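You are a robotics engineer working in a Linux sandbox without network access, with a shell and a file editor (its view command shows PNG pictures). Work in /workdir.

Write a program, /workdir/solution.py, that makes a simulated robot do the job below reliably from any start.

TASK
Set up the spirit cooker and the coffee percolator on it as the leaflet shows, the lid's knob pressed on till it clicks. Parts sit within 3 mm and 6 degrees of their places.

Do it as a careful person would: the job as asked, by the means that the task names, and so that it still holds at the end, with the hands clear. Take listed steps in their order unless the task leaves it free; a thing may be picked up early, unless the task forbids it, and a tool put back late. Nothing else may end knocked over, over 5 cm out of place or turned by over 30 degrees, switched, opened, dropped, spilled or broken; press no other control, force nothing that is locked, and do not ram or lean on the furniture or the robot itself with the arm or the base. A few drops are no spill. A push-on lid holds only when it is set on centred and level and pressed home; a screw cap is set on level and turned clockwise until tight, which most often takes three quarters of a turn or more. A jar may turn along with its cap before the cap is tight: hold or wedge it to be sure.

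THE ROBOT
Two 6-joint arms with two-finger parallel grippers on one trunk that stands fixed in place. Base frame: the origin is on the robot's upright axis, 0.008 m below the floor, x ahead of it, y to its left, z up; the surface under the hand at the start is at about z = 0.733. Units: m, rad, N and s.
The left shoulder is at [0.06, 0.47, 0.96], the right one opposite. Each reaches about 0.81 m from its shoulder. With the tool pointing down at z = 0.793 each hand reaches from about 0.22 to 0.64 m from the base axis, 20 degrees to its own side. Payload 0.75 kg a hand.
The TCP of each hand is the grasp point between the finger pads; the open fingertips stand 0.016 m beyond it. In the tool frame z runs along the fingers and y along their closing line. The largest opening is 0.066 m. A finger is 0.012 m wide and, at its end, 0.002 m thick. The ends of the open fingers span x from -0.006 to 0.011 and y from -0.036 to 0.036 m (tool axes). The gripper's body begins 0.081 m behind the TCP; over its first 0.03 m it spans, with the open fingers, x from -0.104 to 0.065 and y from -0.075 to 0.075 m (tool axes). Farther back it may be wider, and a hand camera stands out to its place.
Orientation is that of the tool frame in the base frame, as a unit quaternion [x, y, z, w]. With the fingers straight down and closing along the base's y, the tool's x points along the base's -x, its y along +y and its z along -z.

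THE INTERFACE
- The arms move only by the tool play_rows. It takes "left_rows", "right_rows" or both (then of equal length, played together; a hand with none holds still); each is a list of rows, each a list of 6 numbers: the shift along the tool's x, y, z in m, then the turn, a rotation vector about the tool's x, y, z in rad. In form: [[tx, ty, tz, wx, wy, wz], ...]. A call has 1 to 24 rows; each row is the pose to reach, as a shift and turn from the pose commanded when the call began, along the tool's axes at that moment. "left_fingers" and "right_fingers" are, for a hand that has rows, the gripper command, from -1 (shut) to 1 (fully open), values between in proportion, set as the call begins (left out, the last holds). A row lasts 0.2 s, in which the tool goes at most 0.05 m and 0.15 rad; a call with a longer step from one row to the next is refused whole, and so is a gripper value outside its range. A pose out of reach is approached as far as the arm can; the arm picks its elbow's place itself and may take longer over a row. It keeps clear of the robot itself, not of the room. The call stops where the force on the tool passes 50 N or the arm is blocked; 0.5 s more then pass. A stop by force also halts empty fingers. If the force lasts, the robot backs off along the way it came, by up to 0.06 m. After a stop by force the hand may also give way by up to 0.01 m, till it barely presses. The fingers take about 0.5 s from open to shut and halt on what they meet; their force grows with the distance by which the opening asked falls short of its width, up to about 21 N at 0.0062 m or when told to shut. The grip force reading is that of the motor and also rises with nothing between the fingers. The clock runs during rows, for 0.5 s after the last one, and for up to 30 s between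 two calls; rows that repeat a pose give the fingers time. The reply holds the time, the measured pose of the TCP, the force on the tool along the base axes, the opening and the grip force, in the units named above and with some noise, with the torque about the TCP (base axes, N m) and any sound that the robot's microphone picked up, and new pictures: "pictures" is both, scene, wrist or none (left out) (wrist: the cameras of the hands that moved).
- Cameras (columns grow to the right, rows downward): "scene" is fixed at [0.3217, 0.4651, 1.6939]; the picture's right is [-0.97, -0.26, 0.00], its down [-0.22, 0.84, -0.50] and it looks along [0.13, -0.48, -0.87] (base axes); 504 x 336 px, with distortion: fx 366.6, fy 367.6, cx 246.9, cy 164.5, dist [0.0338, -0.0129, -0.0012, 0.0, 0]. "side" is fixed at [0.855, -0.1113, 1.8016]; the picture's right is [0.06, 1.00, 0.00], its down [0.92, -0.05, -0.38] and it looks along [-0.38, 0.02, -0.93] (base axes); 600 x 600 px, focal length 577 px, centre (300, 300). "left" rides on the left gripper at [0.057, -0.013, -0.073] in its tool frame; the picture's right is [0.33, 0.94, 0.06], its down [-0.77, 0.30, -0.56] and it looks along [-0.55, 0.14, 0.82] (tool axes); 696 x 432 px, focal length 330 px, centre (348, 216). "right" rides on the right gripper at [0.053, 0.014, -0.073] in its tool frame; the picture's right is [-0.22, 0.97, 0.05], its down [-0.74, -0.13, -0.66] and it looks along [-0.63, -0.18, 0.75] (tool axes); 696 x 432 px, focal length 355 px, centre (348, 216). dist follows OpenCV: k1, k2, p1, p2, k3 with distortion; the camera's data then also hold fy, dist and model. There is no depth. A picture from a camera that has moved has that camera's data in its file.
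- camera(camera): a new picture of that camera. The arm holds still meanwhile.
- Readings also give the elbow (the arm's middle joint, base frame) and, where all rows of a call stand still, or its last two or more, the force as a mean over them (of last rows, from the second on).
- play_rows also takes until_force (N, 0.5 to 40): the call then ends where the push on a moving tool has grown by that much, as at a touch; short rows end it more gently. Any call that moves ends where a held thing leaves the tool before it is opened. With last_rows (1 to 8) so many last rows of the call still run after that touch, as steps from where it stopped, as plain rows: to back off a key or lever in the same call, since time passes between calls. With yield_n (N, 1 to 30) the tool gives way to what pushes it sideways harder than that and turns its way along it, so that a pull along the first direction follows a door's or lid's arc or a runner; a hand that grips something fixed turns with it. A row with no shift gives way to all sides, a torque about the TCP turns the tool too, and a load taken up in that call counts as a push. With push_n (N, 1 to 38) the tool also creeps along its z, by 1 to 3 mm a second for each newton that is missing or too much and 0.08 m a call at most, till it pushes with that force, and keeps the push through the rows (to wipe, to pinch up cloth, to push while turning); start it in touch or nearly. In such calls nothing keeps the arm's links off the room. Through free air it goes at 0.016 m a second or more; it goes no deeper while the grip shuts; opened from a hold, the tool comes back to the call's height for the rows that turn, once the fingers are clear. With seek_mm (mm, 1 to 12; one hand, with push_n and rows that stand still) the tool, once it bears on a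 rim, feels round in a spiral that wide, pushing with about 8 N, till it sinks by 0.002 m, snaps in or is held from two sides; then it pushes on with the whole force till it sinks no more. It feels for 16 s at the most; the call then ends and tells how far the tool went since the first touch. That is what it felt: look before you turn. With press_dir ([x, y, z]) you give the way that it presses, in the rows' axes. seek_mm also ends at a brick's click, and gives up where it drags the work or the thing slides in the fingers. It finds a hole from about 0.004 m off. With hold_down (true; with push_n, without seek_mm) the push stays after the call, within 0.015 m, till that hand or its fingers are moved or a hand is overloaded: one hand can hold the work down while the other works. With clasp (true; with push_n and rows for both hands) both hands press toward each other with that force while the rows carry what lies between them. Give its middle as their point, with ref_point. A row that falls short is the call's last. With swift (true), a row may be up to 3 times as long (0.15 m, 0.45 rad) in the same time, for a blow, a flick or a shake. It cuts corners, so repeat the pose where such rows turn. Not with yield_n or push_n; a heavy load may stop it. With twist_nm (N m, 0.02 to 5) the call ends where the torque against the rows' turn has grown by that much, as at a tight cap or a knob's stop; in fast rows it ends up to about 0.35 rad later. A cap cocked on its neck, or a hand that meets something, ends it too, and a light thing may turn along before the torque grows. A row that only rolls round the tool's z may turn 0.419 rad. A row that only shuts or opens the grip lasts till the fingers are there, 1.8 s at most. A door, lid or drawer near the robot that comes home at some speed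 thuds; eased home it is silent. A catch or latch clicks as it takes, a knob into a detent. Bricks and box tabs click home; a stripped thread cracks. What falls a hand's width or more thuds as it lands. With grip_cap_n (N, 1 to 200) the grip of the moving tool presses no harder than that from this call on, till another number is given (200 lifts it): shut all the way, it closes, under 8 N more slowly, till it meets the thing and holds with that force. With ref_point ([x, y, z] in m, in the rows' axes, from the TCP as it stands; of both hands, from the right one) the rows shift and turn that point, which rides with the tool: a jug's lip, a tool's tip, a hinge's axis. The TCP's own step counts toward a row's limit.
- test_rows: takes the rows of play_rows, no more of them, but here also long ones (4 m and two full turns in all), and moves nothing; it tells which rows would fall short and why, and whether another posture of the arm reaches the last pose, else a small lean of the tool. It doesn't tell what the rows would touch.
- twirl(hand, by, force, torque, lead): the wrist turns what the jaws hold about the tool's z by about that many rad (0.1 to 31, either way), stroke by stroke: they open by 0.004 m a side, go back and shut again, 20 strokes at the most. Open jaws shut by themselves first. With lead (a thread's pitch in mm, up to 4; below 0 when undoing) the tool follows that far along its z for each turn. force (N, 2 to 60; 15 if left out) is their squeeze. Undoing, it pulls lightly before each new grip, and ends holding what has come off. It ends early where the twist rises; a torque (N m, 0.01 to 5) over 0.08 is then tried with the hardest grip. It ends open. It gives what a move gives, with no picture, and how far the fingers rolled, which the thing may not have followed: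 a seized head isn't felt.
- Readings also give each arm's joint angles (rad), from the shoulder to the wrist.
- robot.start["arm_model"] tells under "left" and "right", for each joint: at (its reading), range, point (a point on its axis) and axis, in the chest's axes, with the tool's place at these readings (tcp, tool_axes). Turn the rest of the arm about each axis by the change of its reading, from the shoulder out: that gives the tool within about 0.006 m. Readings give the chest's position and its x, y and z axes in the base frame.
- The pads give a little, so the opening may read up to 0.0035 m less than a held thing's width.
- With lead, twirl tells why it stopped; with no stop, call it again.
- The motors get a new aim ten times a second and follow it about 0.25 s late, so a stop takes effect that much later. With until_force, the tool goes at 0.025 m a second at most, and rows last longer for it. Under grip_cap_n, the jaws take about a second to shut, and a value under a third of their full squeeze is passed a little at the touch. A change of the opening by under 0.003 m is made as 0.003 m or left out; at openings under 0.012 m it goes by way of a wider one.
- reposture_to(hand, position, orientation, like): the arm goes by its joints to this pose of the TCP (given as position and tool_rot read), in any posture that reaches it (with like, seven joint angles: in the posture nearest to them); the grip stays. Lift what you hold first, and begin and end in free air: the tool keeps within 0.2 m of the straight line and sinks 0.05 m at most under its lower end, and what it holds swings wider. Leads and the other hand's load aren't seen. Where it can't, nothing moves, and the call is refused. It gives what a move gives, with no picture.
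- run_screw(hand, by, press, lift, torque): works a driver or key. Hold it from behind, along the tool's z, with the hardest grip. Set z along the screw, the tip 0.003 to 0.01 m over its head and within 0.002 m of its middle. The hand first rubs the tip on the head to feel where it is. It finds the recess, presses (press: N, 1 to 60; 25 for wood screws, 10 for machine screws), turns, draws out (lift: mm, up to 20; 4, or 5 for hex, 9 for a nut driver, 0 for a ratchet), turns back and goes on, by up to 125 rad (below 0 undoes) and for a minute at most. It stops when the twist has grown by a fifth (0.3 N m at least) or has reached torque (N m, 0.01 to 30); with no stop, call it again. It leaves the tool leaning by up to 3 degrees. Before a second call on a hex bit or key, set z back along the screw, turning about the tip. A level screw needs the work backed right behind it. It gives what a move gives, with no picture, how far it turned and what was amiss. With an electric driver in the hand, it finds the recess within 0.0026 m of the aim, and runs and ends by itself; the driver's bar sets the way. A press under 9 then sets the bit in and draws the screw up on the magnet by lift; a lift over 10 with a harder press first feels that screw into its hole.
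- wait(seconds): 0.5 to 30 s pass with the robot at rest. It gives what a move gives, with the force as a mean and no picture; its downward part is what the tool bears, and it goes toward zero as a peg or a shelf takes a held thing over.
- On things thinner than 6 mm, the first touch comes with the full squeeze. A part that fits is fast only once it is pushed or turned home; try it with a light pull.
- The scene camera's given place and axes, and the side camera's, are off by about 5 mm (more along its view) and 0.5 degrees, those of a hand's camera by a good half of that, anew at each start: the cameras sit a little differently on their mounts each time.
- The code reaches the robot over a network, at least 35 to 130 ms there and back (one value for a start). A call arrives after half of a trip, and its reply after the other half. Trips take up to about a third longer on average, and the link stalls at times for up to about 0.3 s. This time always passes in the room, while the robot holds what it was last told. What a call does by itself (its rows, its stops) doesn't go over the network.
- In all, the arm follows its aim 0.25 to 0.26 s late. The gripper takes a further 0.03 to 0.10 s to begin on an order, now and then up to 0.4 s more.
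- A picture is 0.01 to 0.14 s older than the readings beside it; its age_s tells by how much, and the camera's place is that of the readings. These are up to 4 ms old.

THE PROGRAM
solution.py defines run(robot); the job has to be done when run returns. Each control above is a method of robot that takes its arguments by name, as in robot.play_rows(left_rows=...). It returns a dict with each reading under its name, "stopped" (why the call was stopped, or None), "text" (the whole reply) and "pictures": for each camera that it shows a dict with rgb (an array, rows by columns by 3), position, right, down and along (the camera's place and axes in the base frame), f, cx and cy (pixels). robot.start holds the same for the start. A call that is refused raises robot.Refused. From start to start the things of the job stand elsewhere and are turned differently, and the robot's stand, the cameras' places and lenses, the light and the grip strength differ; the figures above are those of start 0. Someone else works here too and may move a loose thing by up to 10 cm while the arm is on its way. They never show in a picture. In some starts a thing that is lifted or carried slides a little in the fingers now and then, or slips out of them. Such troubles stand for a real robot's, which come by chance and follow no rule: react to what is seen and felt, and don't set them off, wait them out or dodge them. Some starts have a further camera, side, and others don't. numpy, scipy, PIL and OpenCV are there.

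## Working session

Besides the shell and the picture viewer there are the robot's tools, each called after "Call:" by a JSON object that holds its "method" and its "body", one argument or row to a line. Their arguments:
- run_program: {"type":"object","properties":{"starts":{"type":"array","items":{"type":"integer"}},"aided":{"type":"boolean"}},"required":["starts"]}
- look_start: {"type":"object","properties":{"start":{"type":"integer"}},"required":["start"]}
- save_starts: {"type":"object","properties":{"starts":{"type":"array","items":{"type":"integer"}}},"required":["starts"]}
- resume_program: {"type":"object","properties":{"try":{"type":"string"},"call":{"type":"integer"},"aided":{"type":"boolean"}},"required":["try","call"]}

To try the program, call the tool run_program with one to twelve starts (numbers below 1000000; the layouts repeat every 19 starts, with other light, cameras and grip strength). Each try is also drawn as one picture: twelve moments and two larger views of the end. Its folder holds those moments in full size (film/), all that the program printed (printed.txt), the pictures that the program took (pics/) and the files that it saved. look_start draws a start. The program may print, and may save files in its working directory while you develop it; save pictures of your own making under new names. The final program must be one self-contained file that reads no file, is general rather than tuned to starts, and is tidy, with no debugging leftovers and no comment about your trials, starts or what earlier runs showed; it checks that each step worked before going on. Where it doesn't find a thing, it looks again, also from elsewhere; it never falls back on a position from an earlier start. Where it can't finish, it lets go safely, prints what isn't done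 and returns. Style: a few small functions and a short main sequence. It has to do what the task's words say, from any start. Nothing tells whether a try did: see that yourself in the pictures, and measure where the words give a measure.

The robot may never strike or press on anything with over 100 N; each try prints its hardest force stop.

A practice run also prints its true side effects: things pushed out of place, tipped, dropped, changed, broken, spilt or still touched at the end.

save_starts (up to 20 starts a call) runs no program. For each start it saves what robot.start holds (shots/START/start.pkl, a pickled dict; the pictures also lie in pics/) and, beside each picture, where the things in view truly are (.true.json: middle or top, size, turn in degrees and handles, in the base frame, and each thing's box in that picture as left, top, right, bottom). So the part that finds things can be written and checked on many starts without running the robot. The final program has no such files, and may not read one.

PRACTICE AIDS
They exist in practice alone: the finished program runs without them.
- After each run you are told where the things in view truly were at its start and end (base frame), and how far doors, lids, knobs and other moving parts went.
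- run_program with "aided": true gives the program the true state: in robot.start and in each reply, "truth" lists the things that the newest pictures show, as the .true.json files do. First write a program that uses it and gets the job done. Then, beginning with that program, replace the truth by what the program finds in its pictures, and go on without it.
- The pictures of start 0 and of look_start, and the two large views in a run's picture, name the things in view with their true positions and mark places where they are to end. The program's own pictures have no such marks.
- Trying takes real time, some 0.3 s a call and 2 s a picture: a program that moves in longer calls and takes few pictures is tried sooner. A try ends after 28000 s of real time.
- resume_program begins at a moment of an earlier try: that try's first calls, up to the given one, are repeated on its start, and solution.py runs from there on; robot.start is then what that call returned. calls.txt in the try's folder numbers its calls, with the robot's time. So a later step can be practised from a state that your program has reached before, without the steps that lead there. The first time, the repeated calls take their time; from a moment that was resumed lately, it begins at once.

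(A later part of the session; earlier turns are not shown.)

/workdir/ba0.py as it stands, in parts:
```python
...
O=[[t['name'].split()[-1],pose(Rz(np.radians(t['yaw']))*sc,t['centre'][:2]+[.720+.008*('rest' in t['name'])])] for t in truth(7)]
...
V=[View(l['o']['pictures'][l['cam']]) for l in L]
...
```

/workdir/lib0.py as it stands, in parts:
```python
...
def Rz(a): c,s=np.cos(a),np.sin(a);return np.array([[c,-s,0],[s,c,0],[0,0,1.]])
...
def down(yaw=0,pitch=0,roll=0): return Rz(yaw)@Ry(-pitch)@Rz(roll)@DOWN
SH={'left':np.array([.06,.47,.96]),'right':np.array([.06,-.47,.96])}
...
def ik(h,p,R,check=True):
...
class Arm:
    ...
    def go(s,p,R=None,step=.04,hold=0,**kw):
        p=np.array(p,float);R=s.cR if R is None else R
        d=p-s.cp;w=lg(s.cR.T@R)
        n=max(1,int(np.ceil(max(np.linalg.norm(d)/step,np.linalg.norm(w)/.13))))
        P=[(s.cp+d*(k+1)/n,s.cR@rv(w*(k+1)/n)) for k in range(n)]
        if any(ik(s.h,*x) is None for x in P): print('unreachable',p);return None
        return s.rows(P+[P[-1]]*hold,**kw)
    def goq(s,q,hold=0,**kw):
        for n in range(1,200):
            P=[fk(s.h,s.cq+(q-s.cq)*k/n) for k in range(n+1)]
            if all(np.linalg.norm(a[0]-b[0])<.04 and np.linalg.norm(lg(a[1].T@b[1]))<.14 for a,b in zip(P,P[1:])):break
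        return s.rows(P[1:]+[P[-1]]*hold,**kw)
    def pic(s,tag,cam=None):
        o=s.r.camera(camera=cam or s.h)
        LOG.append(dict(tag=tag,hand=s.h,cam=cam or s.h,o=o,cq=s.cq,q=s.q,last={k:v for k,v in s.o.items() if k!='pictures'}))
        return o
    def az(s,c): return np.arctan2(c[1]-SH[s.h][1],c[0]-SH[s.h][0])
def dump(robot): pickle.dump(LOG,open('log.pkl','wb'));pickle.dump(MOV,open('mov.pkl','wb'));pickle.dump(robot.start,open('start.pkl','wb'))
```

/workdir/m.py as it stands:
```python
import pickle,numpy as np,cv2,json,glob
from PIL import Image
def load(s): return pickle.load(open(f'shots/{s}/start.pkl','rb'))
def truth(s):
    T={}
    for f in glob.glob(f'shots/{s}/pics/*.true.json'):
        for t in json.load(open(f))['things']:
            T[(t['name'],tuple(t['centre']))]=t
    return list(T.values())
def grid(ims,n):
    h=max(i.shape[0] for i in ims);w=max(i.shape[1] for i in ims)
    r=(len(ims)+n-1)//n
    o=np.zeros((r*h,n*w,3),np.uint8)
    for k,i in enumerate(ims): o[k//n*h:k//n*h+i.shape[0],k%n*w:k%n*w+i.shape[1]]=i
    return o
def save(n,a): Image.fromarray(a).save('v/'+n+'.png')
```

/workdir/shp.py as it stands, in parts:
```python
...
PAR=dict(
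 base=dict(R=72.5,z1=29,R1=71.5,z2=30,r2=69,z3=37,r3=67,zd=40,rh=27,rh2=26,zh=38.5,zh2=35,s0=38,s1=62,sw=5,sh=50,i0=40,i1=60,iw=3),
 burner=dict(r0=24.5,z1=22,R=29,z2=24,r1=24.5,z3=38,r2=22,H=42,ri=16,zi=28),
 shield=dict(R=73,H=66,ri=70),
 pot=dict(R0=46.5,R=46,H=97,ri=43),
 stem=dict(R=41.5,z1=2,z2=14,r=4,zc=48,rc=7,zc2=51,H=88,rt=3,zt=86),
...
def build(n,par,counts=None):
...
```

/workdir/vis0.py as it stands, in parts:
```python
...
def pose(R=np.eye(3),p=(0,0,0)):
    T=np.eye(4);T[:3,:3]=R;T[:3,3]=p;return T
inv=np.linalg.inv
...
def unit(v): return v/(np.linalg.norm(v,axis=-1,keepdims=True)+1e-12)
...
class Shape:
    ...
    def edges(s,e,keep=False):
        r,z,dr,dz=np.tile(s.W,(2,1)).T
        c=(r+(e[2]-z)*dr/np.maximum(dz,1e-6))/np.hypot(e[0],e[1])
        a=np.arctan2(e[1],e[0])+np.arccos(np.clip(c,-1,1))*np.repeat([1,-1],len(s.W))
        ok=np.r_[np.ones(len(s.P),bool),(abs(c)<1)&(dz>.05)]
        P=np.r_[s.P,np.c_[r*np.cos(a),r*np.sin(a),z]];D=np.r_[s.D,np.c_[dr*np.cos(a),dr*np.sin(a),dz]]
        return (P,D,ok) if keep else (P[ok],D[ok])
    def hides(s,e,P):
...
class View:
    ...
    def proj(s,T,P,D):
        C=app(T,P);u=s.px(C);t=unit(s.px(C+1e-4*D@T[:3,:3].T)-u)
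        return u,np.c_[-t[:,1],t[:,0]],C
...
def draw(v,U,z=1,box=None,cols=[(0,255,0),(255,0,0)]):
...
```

View /workdir/v/a.png

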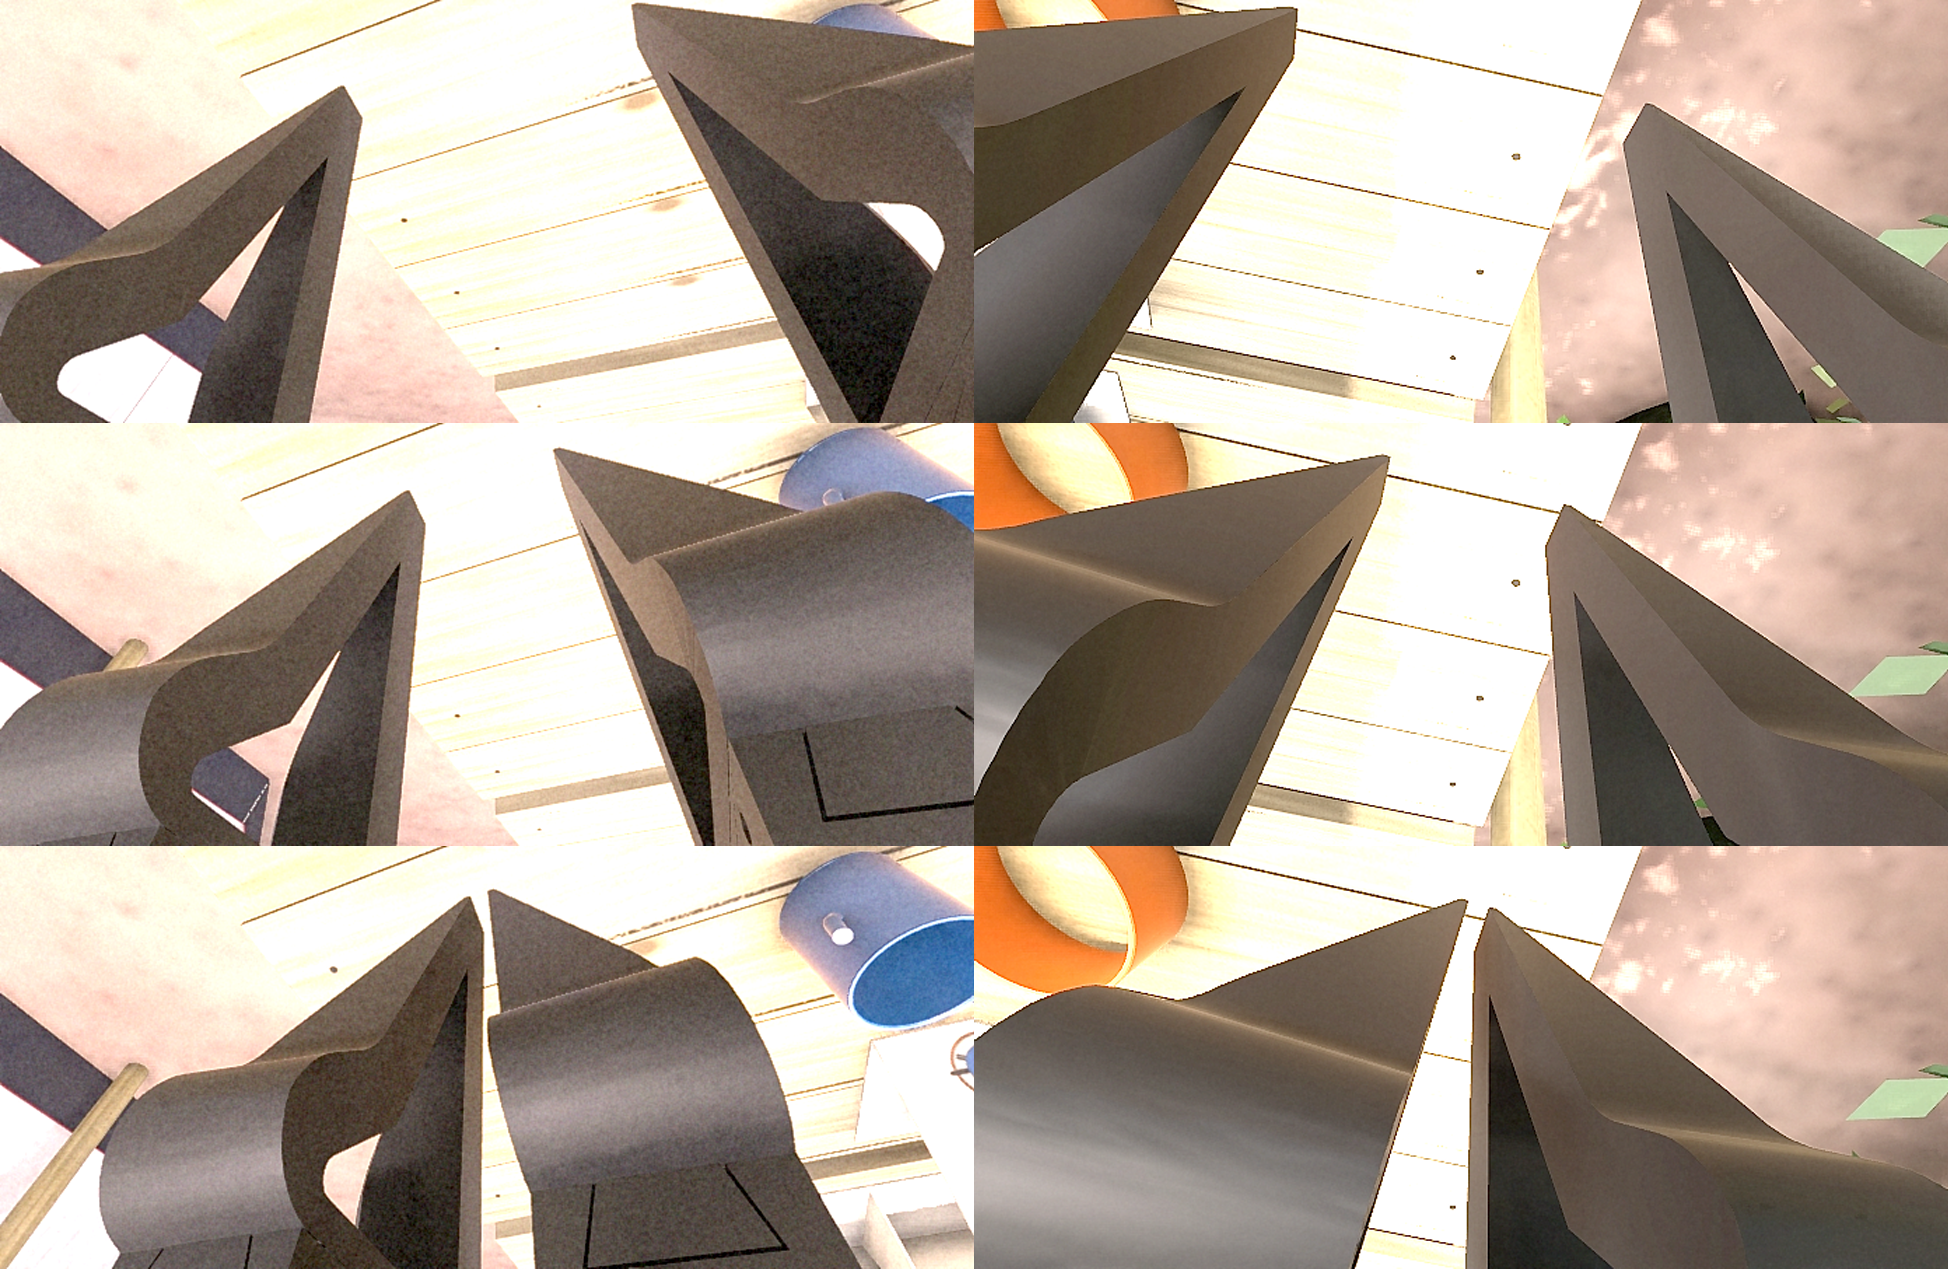

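```bash
cd /workdir; cat > t3.py <<'E'
from m import *
from shp import *
np.set_printoptions(suppress=True)
L=pickle.load(open('runs/003_start7/log.pkl','rb'))
def tri(name,sg,obs):
    A=np.zeros((3,3));b=np.zeros(3)
    for k,(x,y) in obs.items():
        l=L[k];h=l['hand'];v=View(l['o']['pictures'][h]);T=inv(pose(Rot.from_quat(l['last'][h+'_tool_rot']).as_matrix(),l['last'][h+'_position']))@v.T
        u=np.array([(x%974+.5)/1.4-.5,(y%423+.5)/1.4-.5+130]);d=unit(T[:3,:3]@np.r_[(u-v.c)/v.f,1]);o=T[:3,3]-[0,sg*l['last'][h+'_width']/2,0]+np.array({'right':[.002,0,-.005],'left':[-.004,0,.001]}[h])
        M=np.eye(3)-np.outer(d,d);A+=M;b+=M@o
    print(name,(np.linalg.solve(A,b)*1e3).round(1))
tri('A',-1,{24:(344,86),26:(409,491),28:(470,897)})
tri('B',-1,{24:(361,119),26:(424,524),28:(483,932)})
tri('D',-1,{24:(35,270),26:(140,665),28:(245,1066)})
tri('hole',-1,{24:(328,157),26:(401,562),28:(468,969)})
tri('A',1,{24:(634,4),26:(556,449),28:(489,891)})
tri('D',1,{26:(829,510),28:(657,967)})
tri('Din',1,{24:(795,103),26:(630,560)})
tri('bulge',1,{26:(895,492),28:(697,958)})
tri('bulgeend',1,{26:(720,740),28:(532,1192)})
tri('A',-1,{54:(1297,9),56:(1389,457),58:(1467,901)})
tri('B',-1,{54:(1294,56),56:(1381,500)})
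tri('A',1,{54:(1645,103),56:(1563,505),58:(1490,907)})
tri('B',1,{54:(1623,145),56:(1546,548),58:(1475,951)})
tri('hole',1,{54:(1668,193),56:(1574,592),58:(1490,993)})
tri('Din',1,{54:(1925,335),56:(1760,726),58:(1605,1114)})
E
python3 t3.py
cat lib0.py > solution.py; cat >> solution.py <<'E'
def run(robot):
    try: main(robot)
    finally: dump(robot)
def main(robot):
    L,R=Arm(robot,'left'),Arm(robot,'right')
    T=robot.start['truth']
    P={t['name'].split()[-1]:t for t in T}
    z0=P['base']['foot_top_z'][0]
    def settle(A,p,Rr):
        for k in range(5):
            A.go(A.cp+(p-A.p)*(1.0),hold=1,v=False)
        print('settled',((A.p-p)*1e3).round(1))
    def show(A,B,n):
        sg=1 if A.h=='left' else -1
        B.goq(ik(B.h,np.array([.36,-sg*.07,.90]),down(sg*1.3,1.0)),hold=2)
        for z,roll in [(.99,0),(.99,1.57),(1.05,1.57),(1.05,0)]:
            A.goq(ik(A.h,np.array([.36,sg*.04,z]),down(-sg*1.0,0,roll*sg)),hold=3);B.pic('other_'+n)
        A.pic('held_'+n);print(n,robot.wait(seconds=1)[A.h+'_force'])
        B.goq(ik(B.h,np.array([.33,-sg*.2,.96]),down(sg*1.0,.8)))
    L.goq(ik('left',np.array([.35,.3,1.0]),down()));R.goq(ik('right',np.array([.35,-.3,1.0]),down()))
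    show(R,L,'none')
    for A,B,n,zg,off,op in [(R,L,'lid',.033,[-2,1,5.5],1),(R,L,'basket',.038,[-1.4,2,5],-.1),(R,L,'stem',.08,[-1,3,5.5],1),(L,R,'knob',.021,[2,3,-1],1),(L,R,'burner',.046,[1,3,-1],1),(L,R,'rest',.054,[12,13,-1],-.1)]:
        c=np.array(P[n]['centre']);az=A.az(c)
        p=np.r_[c[:2],z0+zg]-Rz(az)@off*1e-3;Rr=down(az)
        if n=='rest':p=np.r_[c[:2]+[.006,0],z0+zg]-Rz(az)@[2,3,-1]*1e-3;Rr=down(.07)
        up=np.r_[p[:2],.96]
        A.goq(ik(A.h,up,Rr),fingers=op);A.go(p+[0,0,.04],step=.02);settle(A,p+[0,0,.04],Rr);A.pic('pre_'+n);A.go(A.cp-[0,0,.036],step=.005);settle(A,p,Rr)
        A.go(A.cp,fingers=-1,hold=5);A.pic('grip_'+n);g=A.cp.copy();A.go(g+[0,0,.05],step=.005);A.go(up)
        show(A,B,n)
        A.goq(ik(A.h,up,Rr));A.go(g+[0,0,.04]);A.go(g+[0,0,.001],step=.004);A.go(A.cp,fingers=op,hold=3);A.go(up)
        A.goq(ik(A.h,np.array([.35,SH[A.h][1]*.6,1.0]),down()))
E
```

```text
A [ 8.  -0.4 15.8]
B [-0.9 -0.2 14.7]
D [ 22.8 -19.4 -41.7]
hole [ 2.  -1.9 -2.4]
A [ 8.   0.2 16.1]
D [ 23.6  22.5 -42.5]
Din [ 18.    5.8 -36.9]
bulge [ 26.6  25.1 -46.1]
bulgeend [ 16.5   7.7 -57.9]
A [ 8.1 -0.1 15.4]
B [-1.6  0.1 15.8]
A [ 8.8  0.2 13.9]
B [-0.8  0.3 13.2]
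hole [ 3.3  1.8 -4.8]
Din [ 19.6   6.4 -40.1]
```

Call:
{"method": "run_program", "body": {
  "starts": [7],
  "aided": true
}}

```text
start 7: the program ran to its end; ended at 305 s after 217 calls; force stops 2, the hardest at 63 N; side effects: none; picture: runs/005_start7/film.png
truly, at the start (base frame, m): spirit cooker base middle [0.51, 0.015, 0.746], turned 103.0 degrees; brass spirit burner middle [0.294, 0.07, 0.742], turned 7.0 degrees; pot rest middle [0.285, 0.269, 0.753], turned 6.0 degrees; pot rest middle [0.288, 0.241, 0.753], turned -4.0 degrees; pot rest middle [0.294, 0.175, 0.753], turned 6.0 degrees; orange wind shield middle [0.524, 0.2, 0.753], turned 85.0 degrees; blue percolator pot middle [0.566, -0.225, 0.769], turned 50.0 degrees; percolator stem middle [0.393, -0.211, 0.765], turned 39.0 degrees; percolator basket middle [0.363, -0.321, 0.74], turned 166.0 degrees; percolator lid middle [0.383, -0.477, 0.738], turned 141.0 degrees; amber lid knob middle [0.234, 0.215, 0.732], turned -124.0 degrees
truly, at the end (base frame, m): spirit cooker base middle [0.51, 0.015, 0.746], turned 103.0 degrees; brass spirit burner middle [0.294, 0.07, 0.742], turned 7.0 degrees; pot rest middle [0.284, 0.277, 0.753], turned 6.0 degrees; pot rest middle [0.294, 0.256, 0.737], turned -5.0 degrees; pot rest middle [0.294, 0.175, 0.753], turned 6.0 degrees; orange wind shield middle [0.524, 0.2, 0.753], turned 85.0 degrees; blue percolator pot middle [0.566, -0.225, 0.769], turned 50.0 degrees; percolator stem middle [0.398, -0.209, 0.765], turned 39.0 degrees; percolator basket middle [0.419, -0.332, 0.74], turned 164.0 degrees; percolator lid middle [0.389, -0.479, 0.738], turned 142.0 degrees; amber lid knob middle [0.239, 0.21, 0.732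], turned -124.0 degrees
0.297  0.1746 0.7748] err [-2.  -0.1  0.2] dq [-2. -4.  6. -7. -5.  3.] f [-3.8  3.2  0.7] w 0.0032 None ['stops so far: 2, the hardest at 63 N']
left t 277.2 cmd [0.297  0.1746 0.8248] err [ -5.5   4.8 -11.2] dq [-2. 25.  9. -2.  1.  5.] f [-1.5  0.9 -4.5] w 0.0032 None ['stops so far: 2, the hardest at 63 N']
left t 278.5 cmd [0.2964 0.1747 0.96  ] err [ -0.9   0.8 -11.4] dq [ 1. 28.  2. -3.  2.  8.] f [-0.8  1.  -4.2] w 0.0032 None ['stops so far: 2, the hardest at 63 N']
right t 280.3 cmd [ 0.36 -0.07  0.9 ] err [-0.2 -2.5 -4.4] dq [  3.   1.   5.  -6. -19.  -1.] f [-4.4 -3.2  1.2] w 0.0659 None ['stops so far: 2, the hardest at 63 N']
left t 283.1 cmd [0.36 0.04 0.99] err [ 1.2  3.3 -0.6] dq [ 7. -3.  8. -4.  3.  5.] f [-7.8 10.3 -4.1] w 0.0032 None ['stops so far: 2, the hardest at 63 N']
left t 286.7 cmd [0.36 0.04 0.99] err [ 0.4  0.4 -1.9] dq [ 2.  4. -1. -2.  2. 11.] f [0.1 0.3 1.1] w 0.0032 None ['stops so far: 2, the hardest at 63 N']
left t 288.3 cmd [0.36 0.04 1.05] err [ 0.9 -1.4 -1.9] dq [ -0.  24. -39.   0.  21.   9.] f [-7.7 10.8 -6.2] w 0.0032 None ['stops so far: 2, the hardest at 63 N']
left t 291.9 cmd [0.36 0.04 1.05] err [  0.9  -1.8 -15.4] dq [-0. 24. 11. -1. -6. -1.] f [-3.4  3.6 -4.8] w 0.0032 None ['stops so far: 2, the hardest at 63 N']
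rest [-2.5, 3.5, -4.8]
right t 294.9 cmd [ 0.33 -0.2   0.96] err [ -0.5   4.4 -11.7] dq [ 11.  39.  -4.  24. -10. -31.] f [ 4.7  3.5 -1.1] w 0.0659 None ['stops so far: 2, the hardest at 63 N']
left t 297.1 cmd [0.2964 0.1747 0.96  ] err [ 1.1 -2.1 -6.1] dq [ -0.  27. -14.  -2.   9.  16.] f [ 4.6 -5.8  0.6] w 0.0032 None ['stops so far: 2, the hardest at 63 N']
left t 298.4 cmd [0.297  0.1746 0.8148] err [ 1.8 -0.5  5.6] dq [  3. -12.  -4.  -1.   9.   9.] f [ 0.5 -1.7  1.8] w 0.0032 None ['stops so far: 2, the hardest at 63 N']
left t 301.0 cmd [0.297  0.1746 0.7758] err [ 1.9 -2.   7. ] dq [  2. -15.  -7.  -5.  14.   8.] f [-1.9  1.2  8.2] w 0.0032 None ['stops so far: 2, the hardest at 63 N']
left t 302.5 cmd [0.297  0.1746 0.7758] err [ 1.5 -2.1  4.1] dq [  2. -11.   1.  -6.  -4.   8.] f [ 1.4 -1.2  2.6] w 0.0301 None ['stops so far: 2, the hardest at 63 N']
left t 304.1 cmd [0.2964 0.1747 0.96  ] err [ -3.4   1.9 -14.1] dq [ -1.  20.  23.  -6. -17.   7.] f [-0.1  0.7 -4.3] w 0.0301 None ['stops so far: 2, the hardest at 63 N']
left t 305.4 cmd [0.35  0.282 1.   ] err [ 1.9 -2.2 -7.5] dq [  0.  21.   0.  -5. -10.   6.] f [ 6.4 -4.8  0.7] w 0.0301 None ['stops so far: 2, the hardest at 63 N']
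```

```bash
cd /workdir
grep -v -e "None \[\]" -e "None \['stops so far[^']*'\]" runs/005_start7/printed.txt | cut -c1-330; python3 -c "
from m import *
L=pickle.load(open('runs/005_start7/log.pkl','rb'))
im=[l['o']['pictures'][l['cam']]['rgb'][::-1,::-1] for l in L]
print([(k,l['tag']) for k,l in enumerate(L) if 'held' in l['tag']],[l['last'][l['hand']+'_width'] for l in L if 'held' in l['tag']])
save('a',grid([cv2.resize(i,None,fx=.4,fy=.4,interpolation=cv2.INTER_AREA) for i in [im[0]*0]*2+im],7))
"
```

```text
none [3.7, 4.8, 3.4]
settled [-0.9 -0.6 -1.2]
right t 41.3 cmd [ 0.3865 -0.4785  0.7506] err [0. 0. 0.] dq [0. 0. 0. 0. 0. 0.] f [-2.2  2.1  5. ] w 0.0659 stopped in row 2 (right hand): the force on the tool passed its limit at 63 N (the readings are from after the stop); the commanded pose is now the measured one ['stops so far: 1, the hardest at 63 N', 'stopped in row 2 (
settled [ 1.5 -0.5  3.1]
lid [0.0, 0.9, 0.6]
settled [-2.9 -1.4 -1.4]
settled [-1.5 -0.3 -1.5]
basket [-0.2, -1.8, 1.4]
settled [0.1 0.9 1.4]
settled [-0.8 -2.  -0.8]
stem [0.5, 2.2, 1.9]
left t 179.4 cmd [0.2304 0.215  0.782 ] err [ 5.7 -7.2 20.4] dq [  5. -45. -36.  -7.  72.  12.] f [ 1.2 -2.   2.3] w 0.0659 None ["left hand out of reach, approached as far as the arm can: row 9 (row 9: the arm would meet the robot's body; short by 0.017 m and 0.0 rad)", 'stops so far: 1, the hardest at 63 N']
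left t 180.1 cmd [0.2247 0.2221 0.7616] err [ 11.4 -14.3  40.6] dq [  8. -93. -74.  -7. 157.  15.] f [ 0.3 -1.2  1.9] w 0.0659 None ["left hand out of reach, approached as far as the arm can: row 1 (row 1: the arm would meet the robot's body; short by 0.024 m and 0.0 rad)", 'stops so far: 1, the hardest at 63 N']
left t 180.9 cmd [0.219  0.2293 0.7414] err [ 17.1 -21.5  60.8] dq [  10. -147. -106.   -7.  244.   18.] f [ 0.1 -2.2  3.2] w 0.0659 None ["left hand out of reach, approached as far as the arm can: row 1 (row 1: the arm would meet the robot's body; short by 0.022 m and 0.0 rad)", 'stops so far: 1, the hardest at 63 N']
left t 181.6 cmd [0.2133 0.2364 0.7212] err [ 22.8 -28.6  81. ] dq [  13. -208. -132.   -7.  331.   21.] f [ 1.6 -0.3  3.5] w 0.0659 None ["left hand out of reach, approached as far as the arm can: row 1 (row 1: the arm would meet the robot's body; short by 0.022 m and 0.0 rad)", 'stops so far: 1, the hardest at 63 N']
left t 182.4 cmd [0.2076 0.2436 0.701 ] err [ 28.5 -35.8 101.2] dq [  16. -276. -152.   -7.  419.   24.] f [ 2.5 -1.1  3.1] w 0.0659 None ["left hand out of reach, approached as far as the arm can: row 1 (row 1: the arm would meet the robot's body; short by 0.022 m and 0.0 rad)", 'stops so far: 1, the hardest at 63 N']
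left t 183.1 cmd [0.2019 0.2508 0.6808] err [ 34.2 -43.  121.4] dq [  20. -349. -166.   -7.  505.   27.] f [ 0.6 -0.1  2.4] w 0.0659 None ["left hand out of reach, approached as far as the arm can: row 1 (row 1: the arm would meet the robot's body; short by 0.023 m and 0.0 rad)", 'stops so far: 1, the hardest at 63 N']
settled [ 5.7 -7.2 20.2]
left t 184.2 cmd [0.2019 0.2508 0.6448] err [ 33.9 -42.8 156.5] dq [  19. -490. -117.   -7.  598.   29.] f [ 1.6 -1.2  2.7] w 0.0659 None ["left hand out of reach, approached as far as the arm can: row 2 (row 2: the arm would meet the robot's body; short by 0.007 m and 0.0 rad)", 'stops so far: 1, the hardest at 63 N']
unreachable [0.19646261 0.2577279  0.5855    ]
unreachable [0.19646261 0.2577279  0.5855    ]
unreachable [0.19646261 0.2577279  0.5855    ]
unreachable [0.19646261 0.2577279  0.5855    ]
unreachable [0.19646261 0.2577279  0.5855    ]
settled [ 5.4 -7.  59.3]
left t 198.7 cmd [0.36 0.04 0.99] err [-32.4  39.8 153.2] dq [  -7.    7. -563.   -2.  533.  -23.] f [-1.4  2.3 -3.3] w 0.0 None ['left hand out of reach, approached as far as the arm can: row 4 (row 4: joint 5 at its end (1 is at the shoulder); short by 0.018 m and 0.0 rad)', 'stops so far: 1, the hardest at 63 N']
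left t 203.2 cmd [0.36 0.04 1.05] err [-32.2  40.6  88.7] dq [  -4.  -83. -178.   -7.  257.  -16.] f [ 2.6 -3.6  0.3] w 0.0 None ['left hand out of reach, approached as far as the arm can: row 1 (row 1: joint 5 at its end (1 is at the shoulder); short by 0.029 m and 0.0 rad)', 'stops so far: 1, the hardest at 63 N']
knob [1.2, -1.1, -1.1]
left t 214.1 cmd [0.2019 0.2508 0.6848] err [-28.6  31.3 169.9] dq [ -29. -753.  129.   -5.  610.  -39.] f [ 0.7 -0.1  3.4] w 0.0 None ["left hand out of reach, approached as far as the arm can: row 6 (row 6: the arm would meet the robot's body; short by 0.033 m and 0.0 rad)", 'stops so far: 1, the hardest at 63 N']
left t 214.9 cmd [0.2019 0.2508 0.6458] err [-28.7  31.4 208.8] dq [ -29. -909.  179.   -5.  716.  -39.] f [ 0.7 -0.8  3.2] w 0.0 None ["left hand out of reach, approached as far as the arm can: row 1 (row 1: the arm would meet the robot's body; short by 0.004 m and 0.0 rad)", 'stops so far: 1, the hardest at 63 N']
unreachable [0.3200168  0.03144496 0.5973    ]
unreachable [0.3200168  0.03144496 0.5973    ]
unreachable [0.3200168  0.03144496 0.5973    ]
unreachable [0.3200168  0.03144496 0.5973    ]
settled [-1.2  1.9 11.8]
unreachable [0.3188112  0.03329664 0.5731    ]
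unreachable [0.3200168  0.03144496 0.5573    ]
unreachable [0.3200168  0.03144496 0.5573    ]
unreachable [0.3200168  0.03144496 0.5573    ]
unreachable [0.3200168  0.03144496 0.5573    ]
unreachable [0.3200168  0.03144496 0.5573    ]
settled [-1.2  1.9 51.8]
left t 237.1 cmd [0.36 0.04 0.99] err [-80.8  54.2 184.9] dq [ -81. -158. -388.   -0.  539.  -62.] f [-3.   4.3 -4.5] w 0.0 None ['left hand out of reach, approached as far as the arm can: row 1 (row 1: joint 5 at its end (1 is at the shoulder); short by 0.006 m and 0.0 rad)', 'stops so far: 1, the hardest at 63 N']
left t 241.5 cmd [0.36 0.04 1.05] err [-78.2  54.  122.6] dq [ -75. -238.  -29.   -3.  265.  -54.] f [-4.4  8.4 -8.1] w 0.0 None ['left hand out of reach, approached as far as the arm can: row 1 (row 1: joint 5 at its end (1 is at the shoulder); short by 0.031 m and 0.0 rad)', 'stops so far: 1, the hardest at 63 N']
burner [0.2, 0.1, -0.6]
left t 253.2 cmd [0.3188 0.0333 0.6101] err [-77.7  55.9 150.7] dq [ -91. -579.  590.    1.  -15.  -75.] f [-0.6  3.   2. ] w 0.0 None ["left hand out of reach, approached as far as the arm can: row 5 (row 5: the arm would meet the robot's body; short by 0.005 m and 0.0 rad)", 'stops so far: 1, the hardest at 63 N']
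left t 255.7 cmd [0.2909 0.0693 0.96  ] err [ -50.3   21.  -199.3] dq [ -78.  196.  428.   -2. -622.  -58.] f [ 0.5 -0.4 -1.1] w 0.0659 None ["left hand out of reach, approached as far as the arm can: row 1 (row 1: the arm would meet the robot's body; short by 0.032 m and 0.0 rad)", 'stops so far: 1, the hardest at 63 N']
left t 260.4 cmd [0.2503 0.1914 0.7583] err [0. 0. 0.] dq [0. 0. 0. 0. 0. 0.] f [ 0.8 -1.1 -0.6] w 0.0301 stopped in row 4 (left hand): the force on the tool passed its limit at 59 N (the readings are from after the stop); the commanded pose is now the measured one ['stops so far: 2, the hardest at 63 N', 'stopped in row 4 (left
settled [ 1.4 -1.1  2.2]
settled [-1.1  1.5 -0.8]
rest [-2.5, 3.5, -4.8]
[(4, 'held_none'), (11, 'held_lid'), (18, 'held_basket'), (25, 'held_stem'), (32, 'held_knob'), (39, 'held_burner'), (46, 'held_rest')] [0.0659, 0.0262, 0.0, 0.0086, 0.0, 0.0, 0.0032]
```

View /workdir/v/a.png

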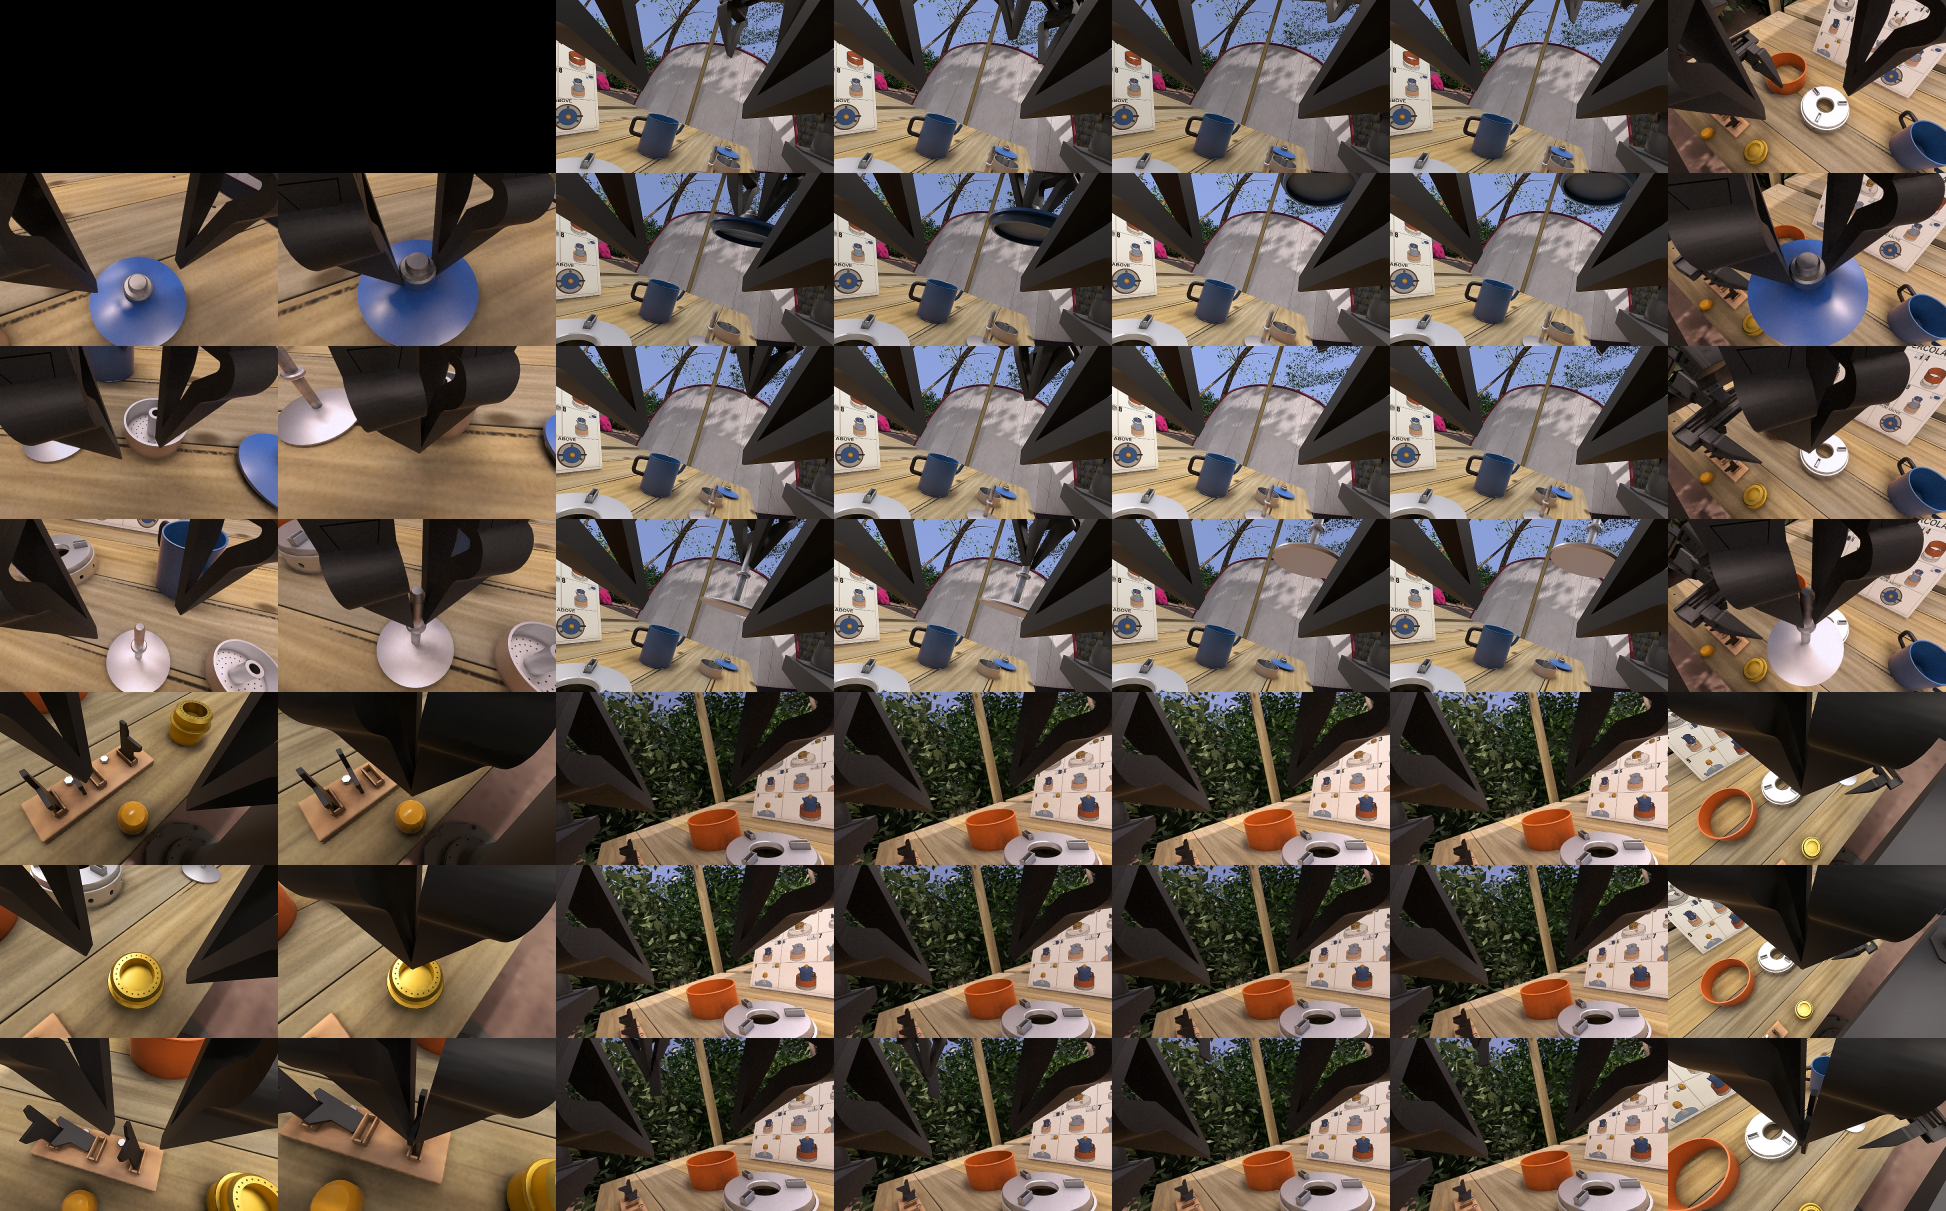

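```bash
cd /workdir
cat > t4.py <<'E'
from ba0 import *
P_,O_,TC=pickle.load(open('ba0.pkl','rb'));PAR.update(P_);O[:]=O_
S={n:build(n,PAR[n]) for n in PAR}
ims=[]
for k,n,c,hw in [(0,'base',[0,49,45],40),(0,'base',[-42.4,-24.5,45],40),(25,'base',[-42.4,-24.5,45],40),(30,'burner',[0,0,22],85),(41,'rest',[0,0,25],50),(38,'rest',[0,0,28],80),(36,'knob',[0,0,12],35),(17,'lid',[0,0,25],40),(22,'stem',[0,0,55],70),(9,'stem',[0,0,40],90),(8,'basket',[0,0,20],100),(6,'pot',[0,0,70],140)]:
    v=V[k];j=[i for i,o in enumerate(O) if o[0]==n][-1];M=inv(TC[k])@O[j][1];e=inv(M)[:3,3];P,D=S[n].edges(e);ok=~S[n].hides(e,P)
    u=v.proj(M,P[ok],D[ok])[0];c=v.px(app(M,np.array(c)*1e-3)).astype(int);c=np.clip(c,hw,[696-hw,432-hw])
    v.rgb=((v.rgb/255.)**(.5 if n=='rest' else 1)*255).astype(np.uint8)
    ims.append(draw(v,[u],200/hw,(*(c-hw),*(c+hw))))
L5=pickle.load(open('runs/005_start7/log.pkl','rb'))
for k,(x,y),hw in [(7,(500,130),90),(22,(470,140),100),(0,(330,310),70),(44,(240,230),110)]:
    im=L5[k]['o']['pictures'][L5[k]['cam']]['rgb'][::-1,::-1];im=((im/255.)**.6*255).astype(np.uint8)
    ims.append(cv2.resize(im[y-hw:y+hw,x-hw:x+hw],(400,400),interpolation=cv2.INTER_CUBIC))
save('a',grid(ims,4))
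E
python3 t4.py
```

```text
(no output)
```

View /workdir/v/a.png

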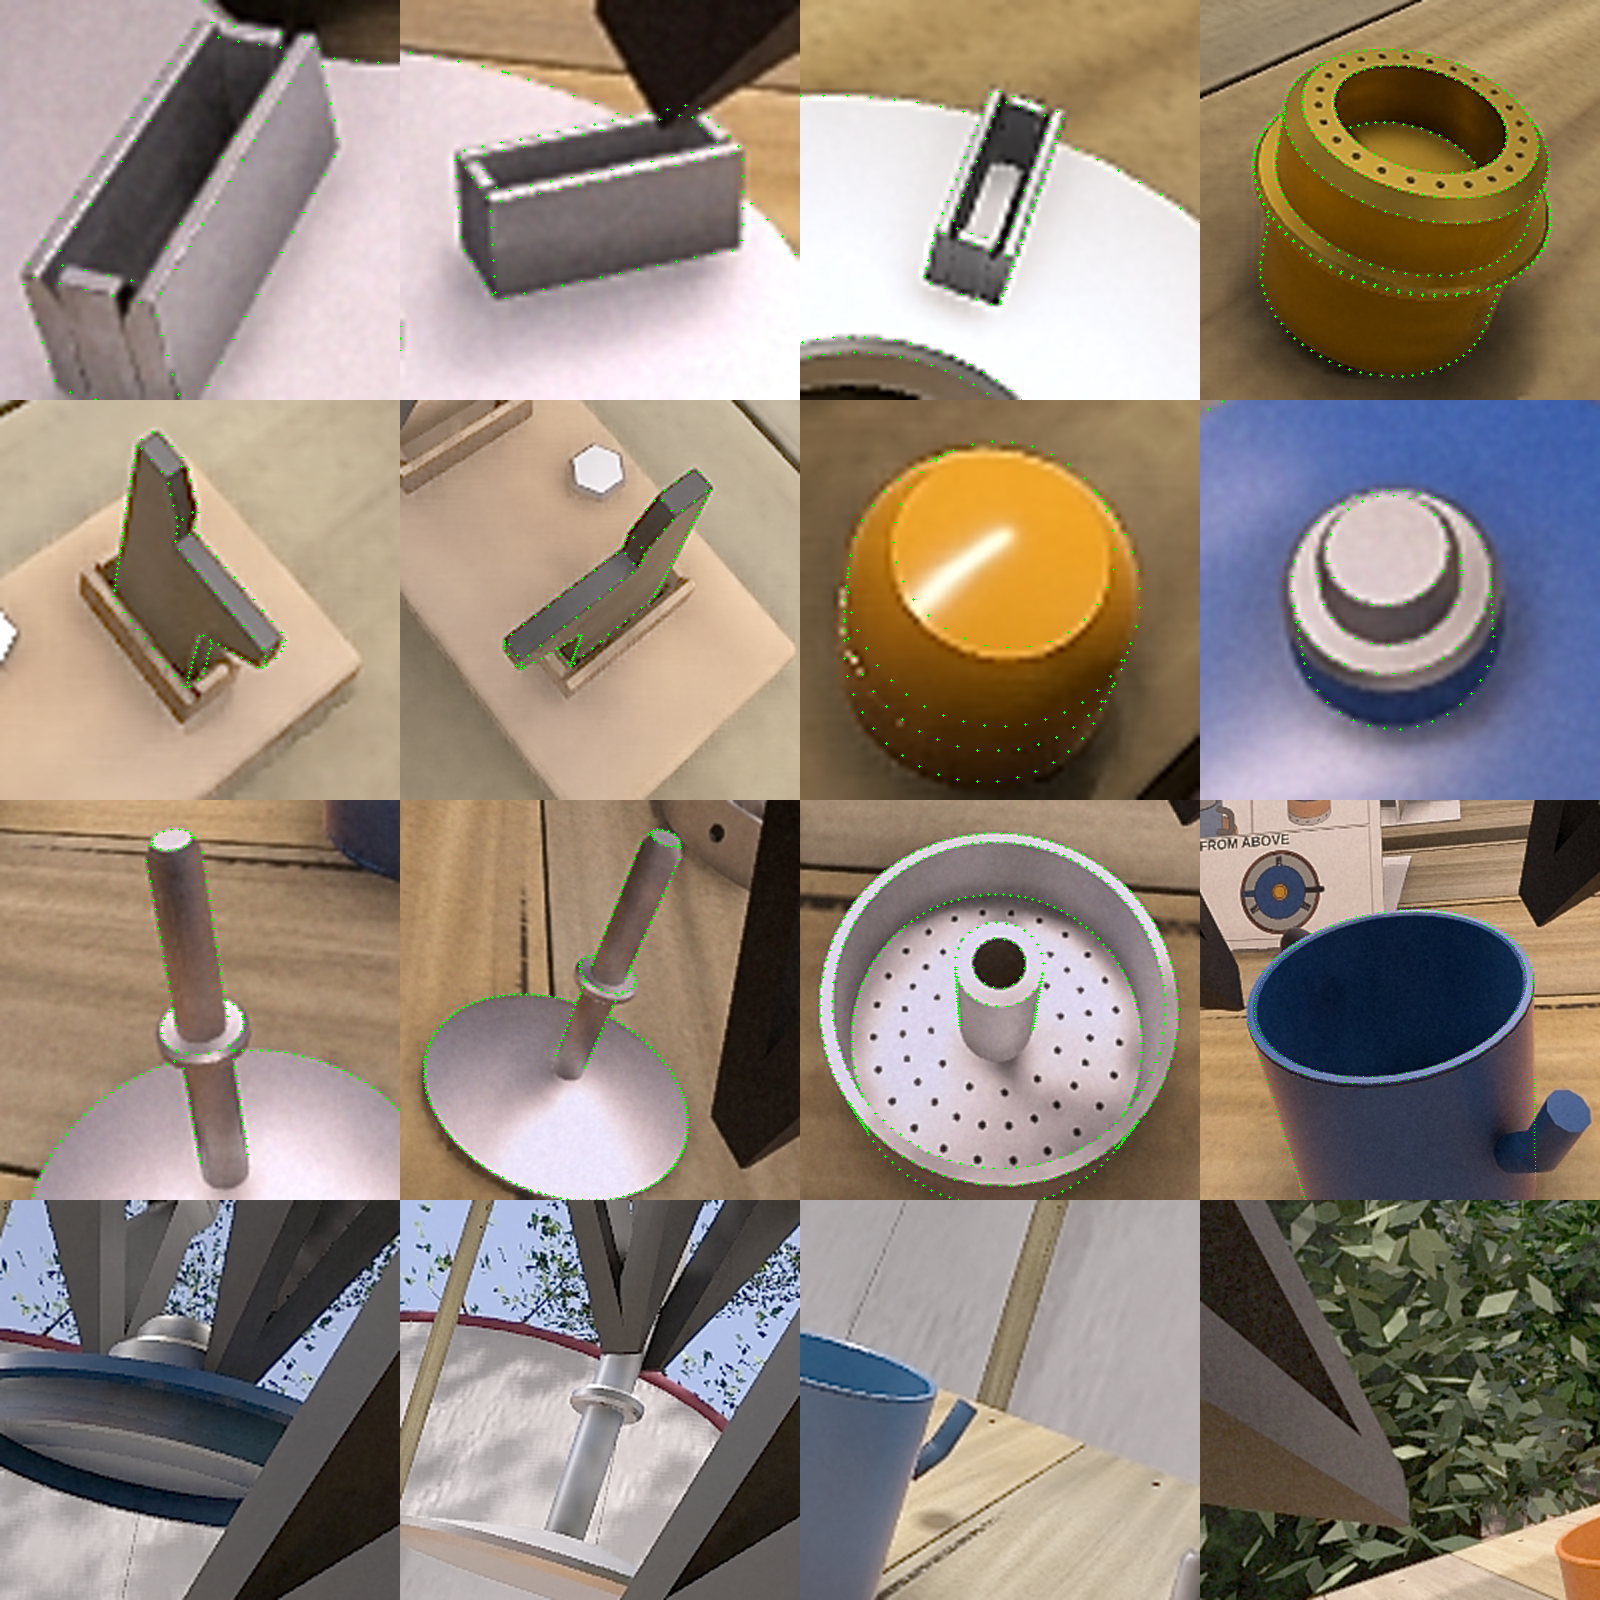

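Call:
{"method": "save_starts", "body": {
  "starts": [20,21,22,23,24,25,26,27,28,29,30,31,32,33,34,35,36,37,38,39]
}}

```text
shots/20: start.pkl, pics/000_scene.true.json, pics/000_right.true.json, pics/000_left.true.json, pics/000_side.true.json
shots/21: start.pkl, pics/000_scene.true.json, pics/000_right.true.json, pics/000_left.true.json, pics/000_side.true.json
shots/22: start.pkl, pics/000_scene.true.json, pics/000_right.true.json, pics/000_left.true.json, pics/000_side.true.json
shots/23: start.pkl, pics/000_scene.true.json, pics/000_right.true.json, pics/000_left.true.json, pics/000_side.true.json
shots/24: start.pkl, pics/000_scene.true.json, pics/000_right.true.json, pics/000_left.true.json, pics/000_side.true.json
shots/25: start.pkl, pics/000_scene.true.json, pics/000_right.true.json, pics/000_left.true.json, pics/000_side.true.json
shots/26: start.pkl, pics/000_scene.true.json, pics/000_right.true.json, pics/000_left.true.json, pics/000_side.true.json
shots/27: start.pkl, pics/000_scene.true.json, pics/000_right.true.json, pics/000_left.true.json, pics/000_side.true.json
shots/28: start.pkl, pics/000_scene.true.json, pics/000_right.true.json, pics/000_left.true.json, pics/000_side.true.json
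shots/29: start.pkl, pics/000_scene.true.json, pics/000_right.true.json, pics/000_left.true.json, pics/000_side.true.json
shots/30: start.pkl, pics/000_scene.true.json, pics/000_right.true.json, pics/000_left.true.json, pics/000_side.true.json
shots/31: start.pkl, pics/000_scene.true.json, pics/000_right.true.json, pics/000_left.true.json, pics/000_side.true.json
shots/32: start.pkl, pics/000_scene.true.json, pics/000_right.true.json, pics/000_left.true.json, pics/000_side.true.json
shots/33: start.pkl, pics/000_scene.true.json, pics/000_right.true.json, pics/000_left.true.json, pics/000_side.true.json
shots/34: start.pkl, pics/000_scene.true.json, pics/000_right.true.json, pics/000_left.true.json, pics/000_side.true.json
shots/35: start.pkl, pics/000_scene.true.json, pics/000_right.true.json, pics/000_left.true.json, pics/000_side.true.json
shots/36: start.pkl, pics/000_scene.true.json, pics/000_right.true.json, pics/000_left.true.json, pics/000_side.true.json
shots/37: start.pkl, pics/000_scene.true.json, pics/000_right.true.json, pics/000_left.true.json, pics/000_side.true.json
shots/38: start.pkl, pics/000_scene.true.json, pics/000_right.true.json, pics/000_left.true.json, pics/000_side.true.json
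shots/39: start.pkl, pics/000_scene.true.json, pics/000_right.true.json, pics/000_left.true.json, pics/000_side.true.json
```

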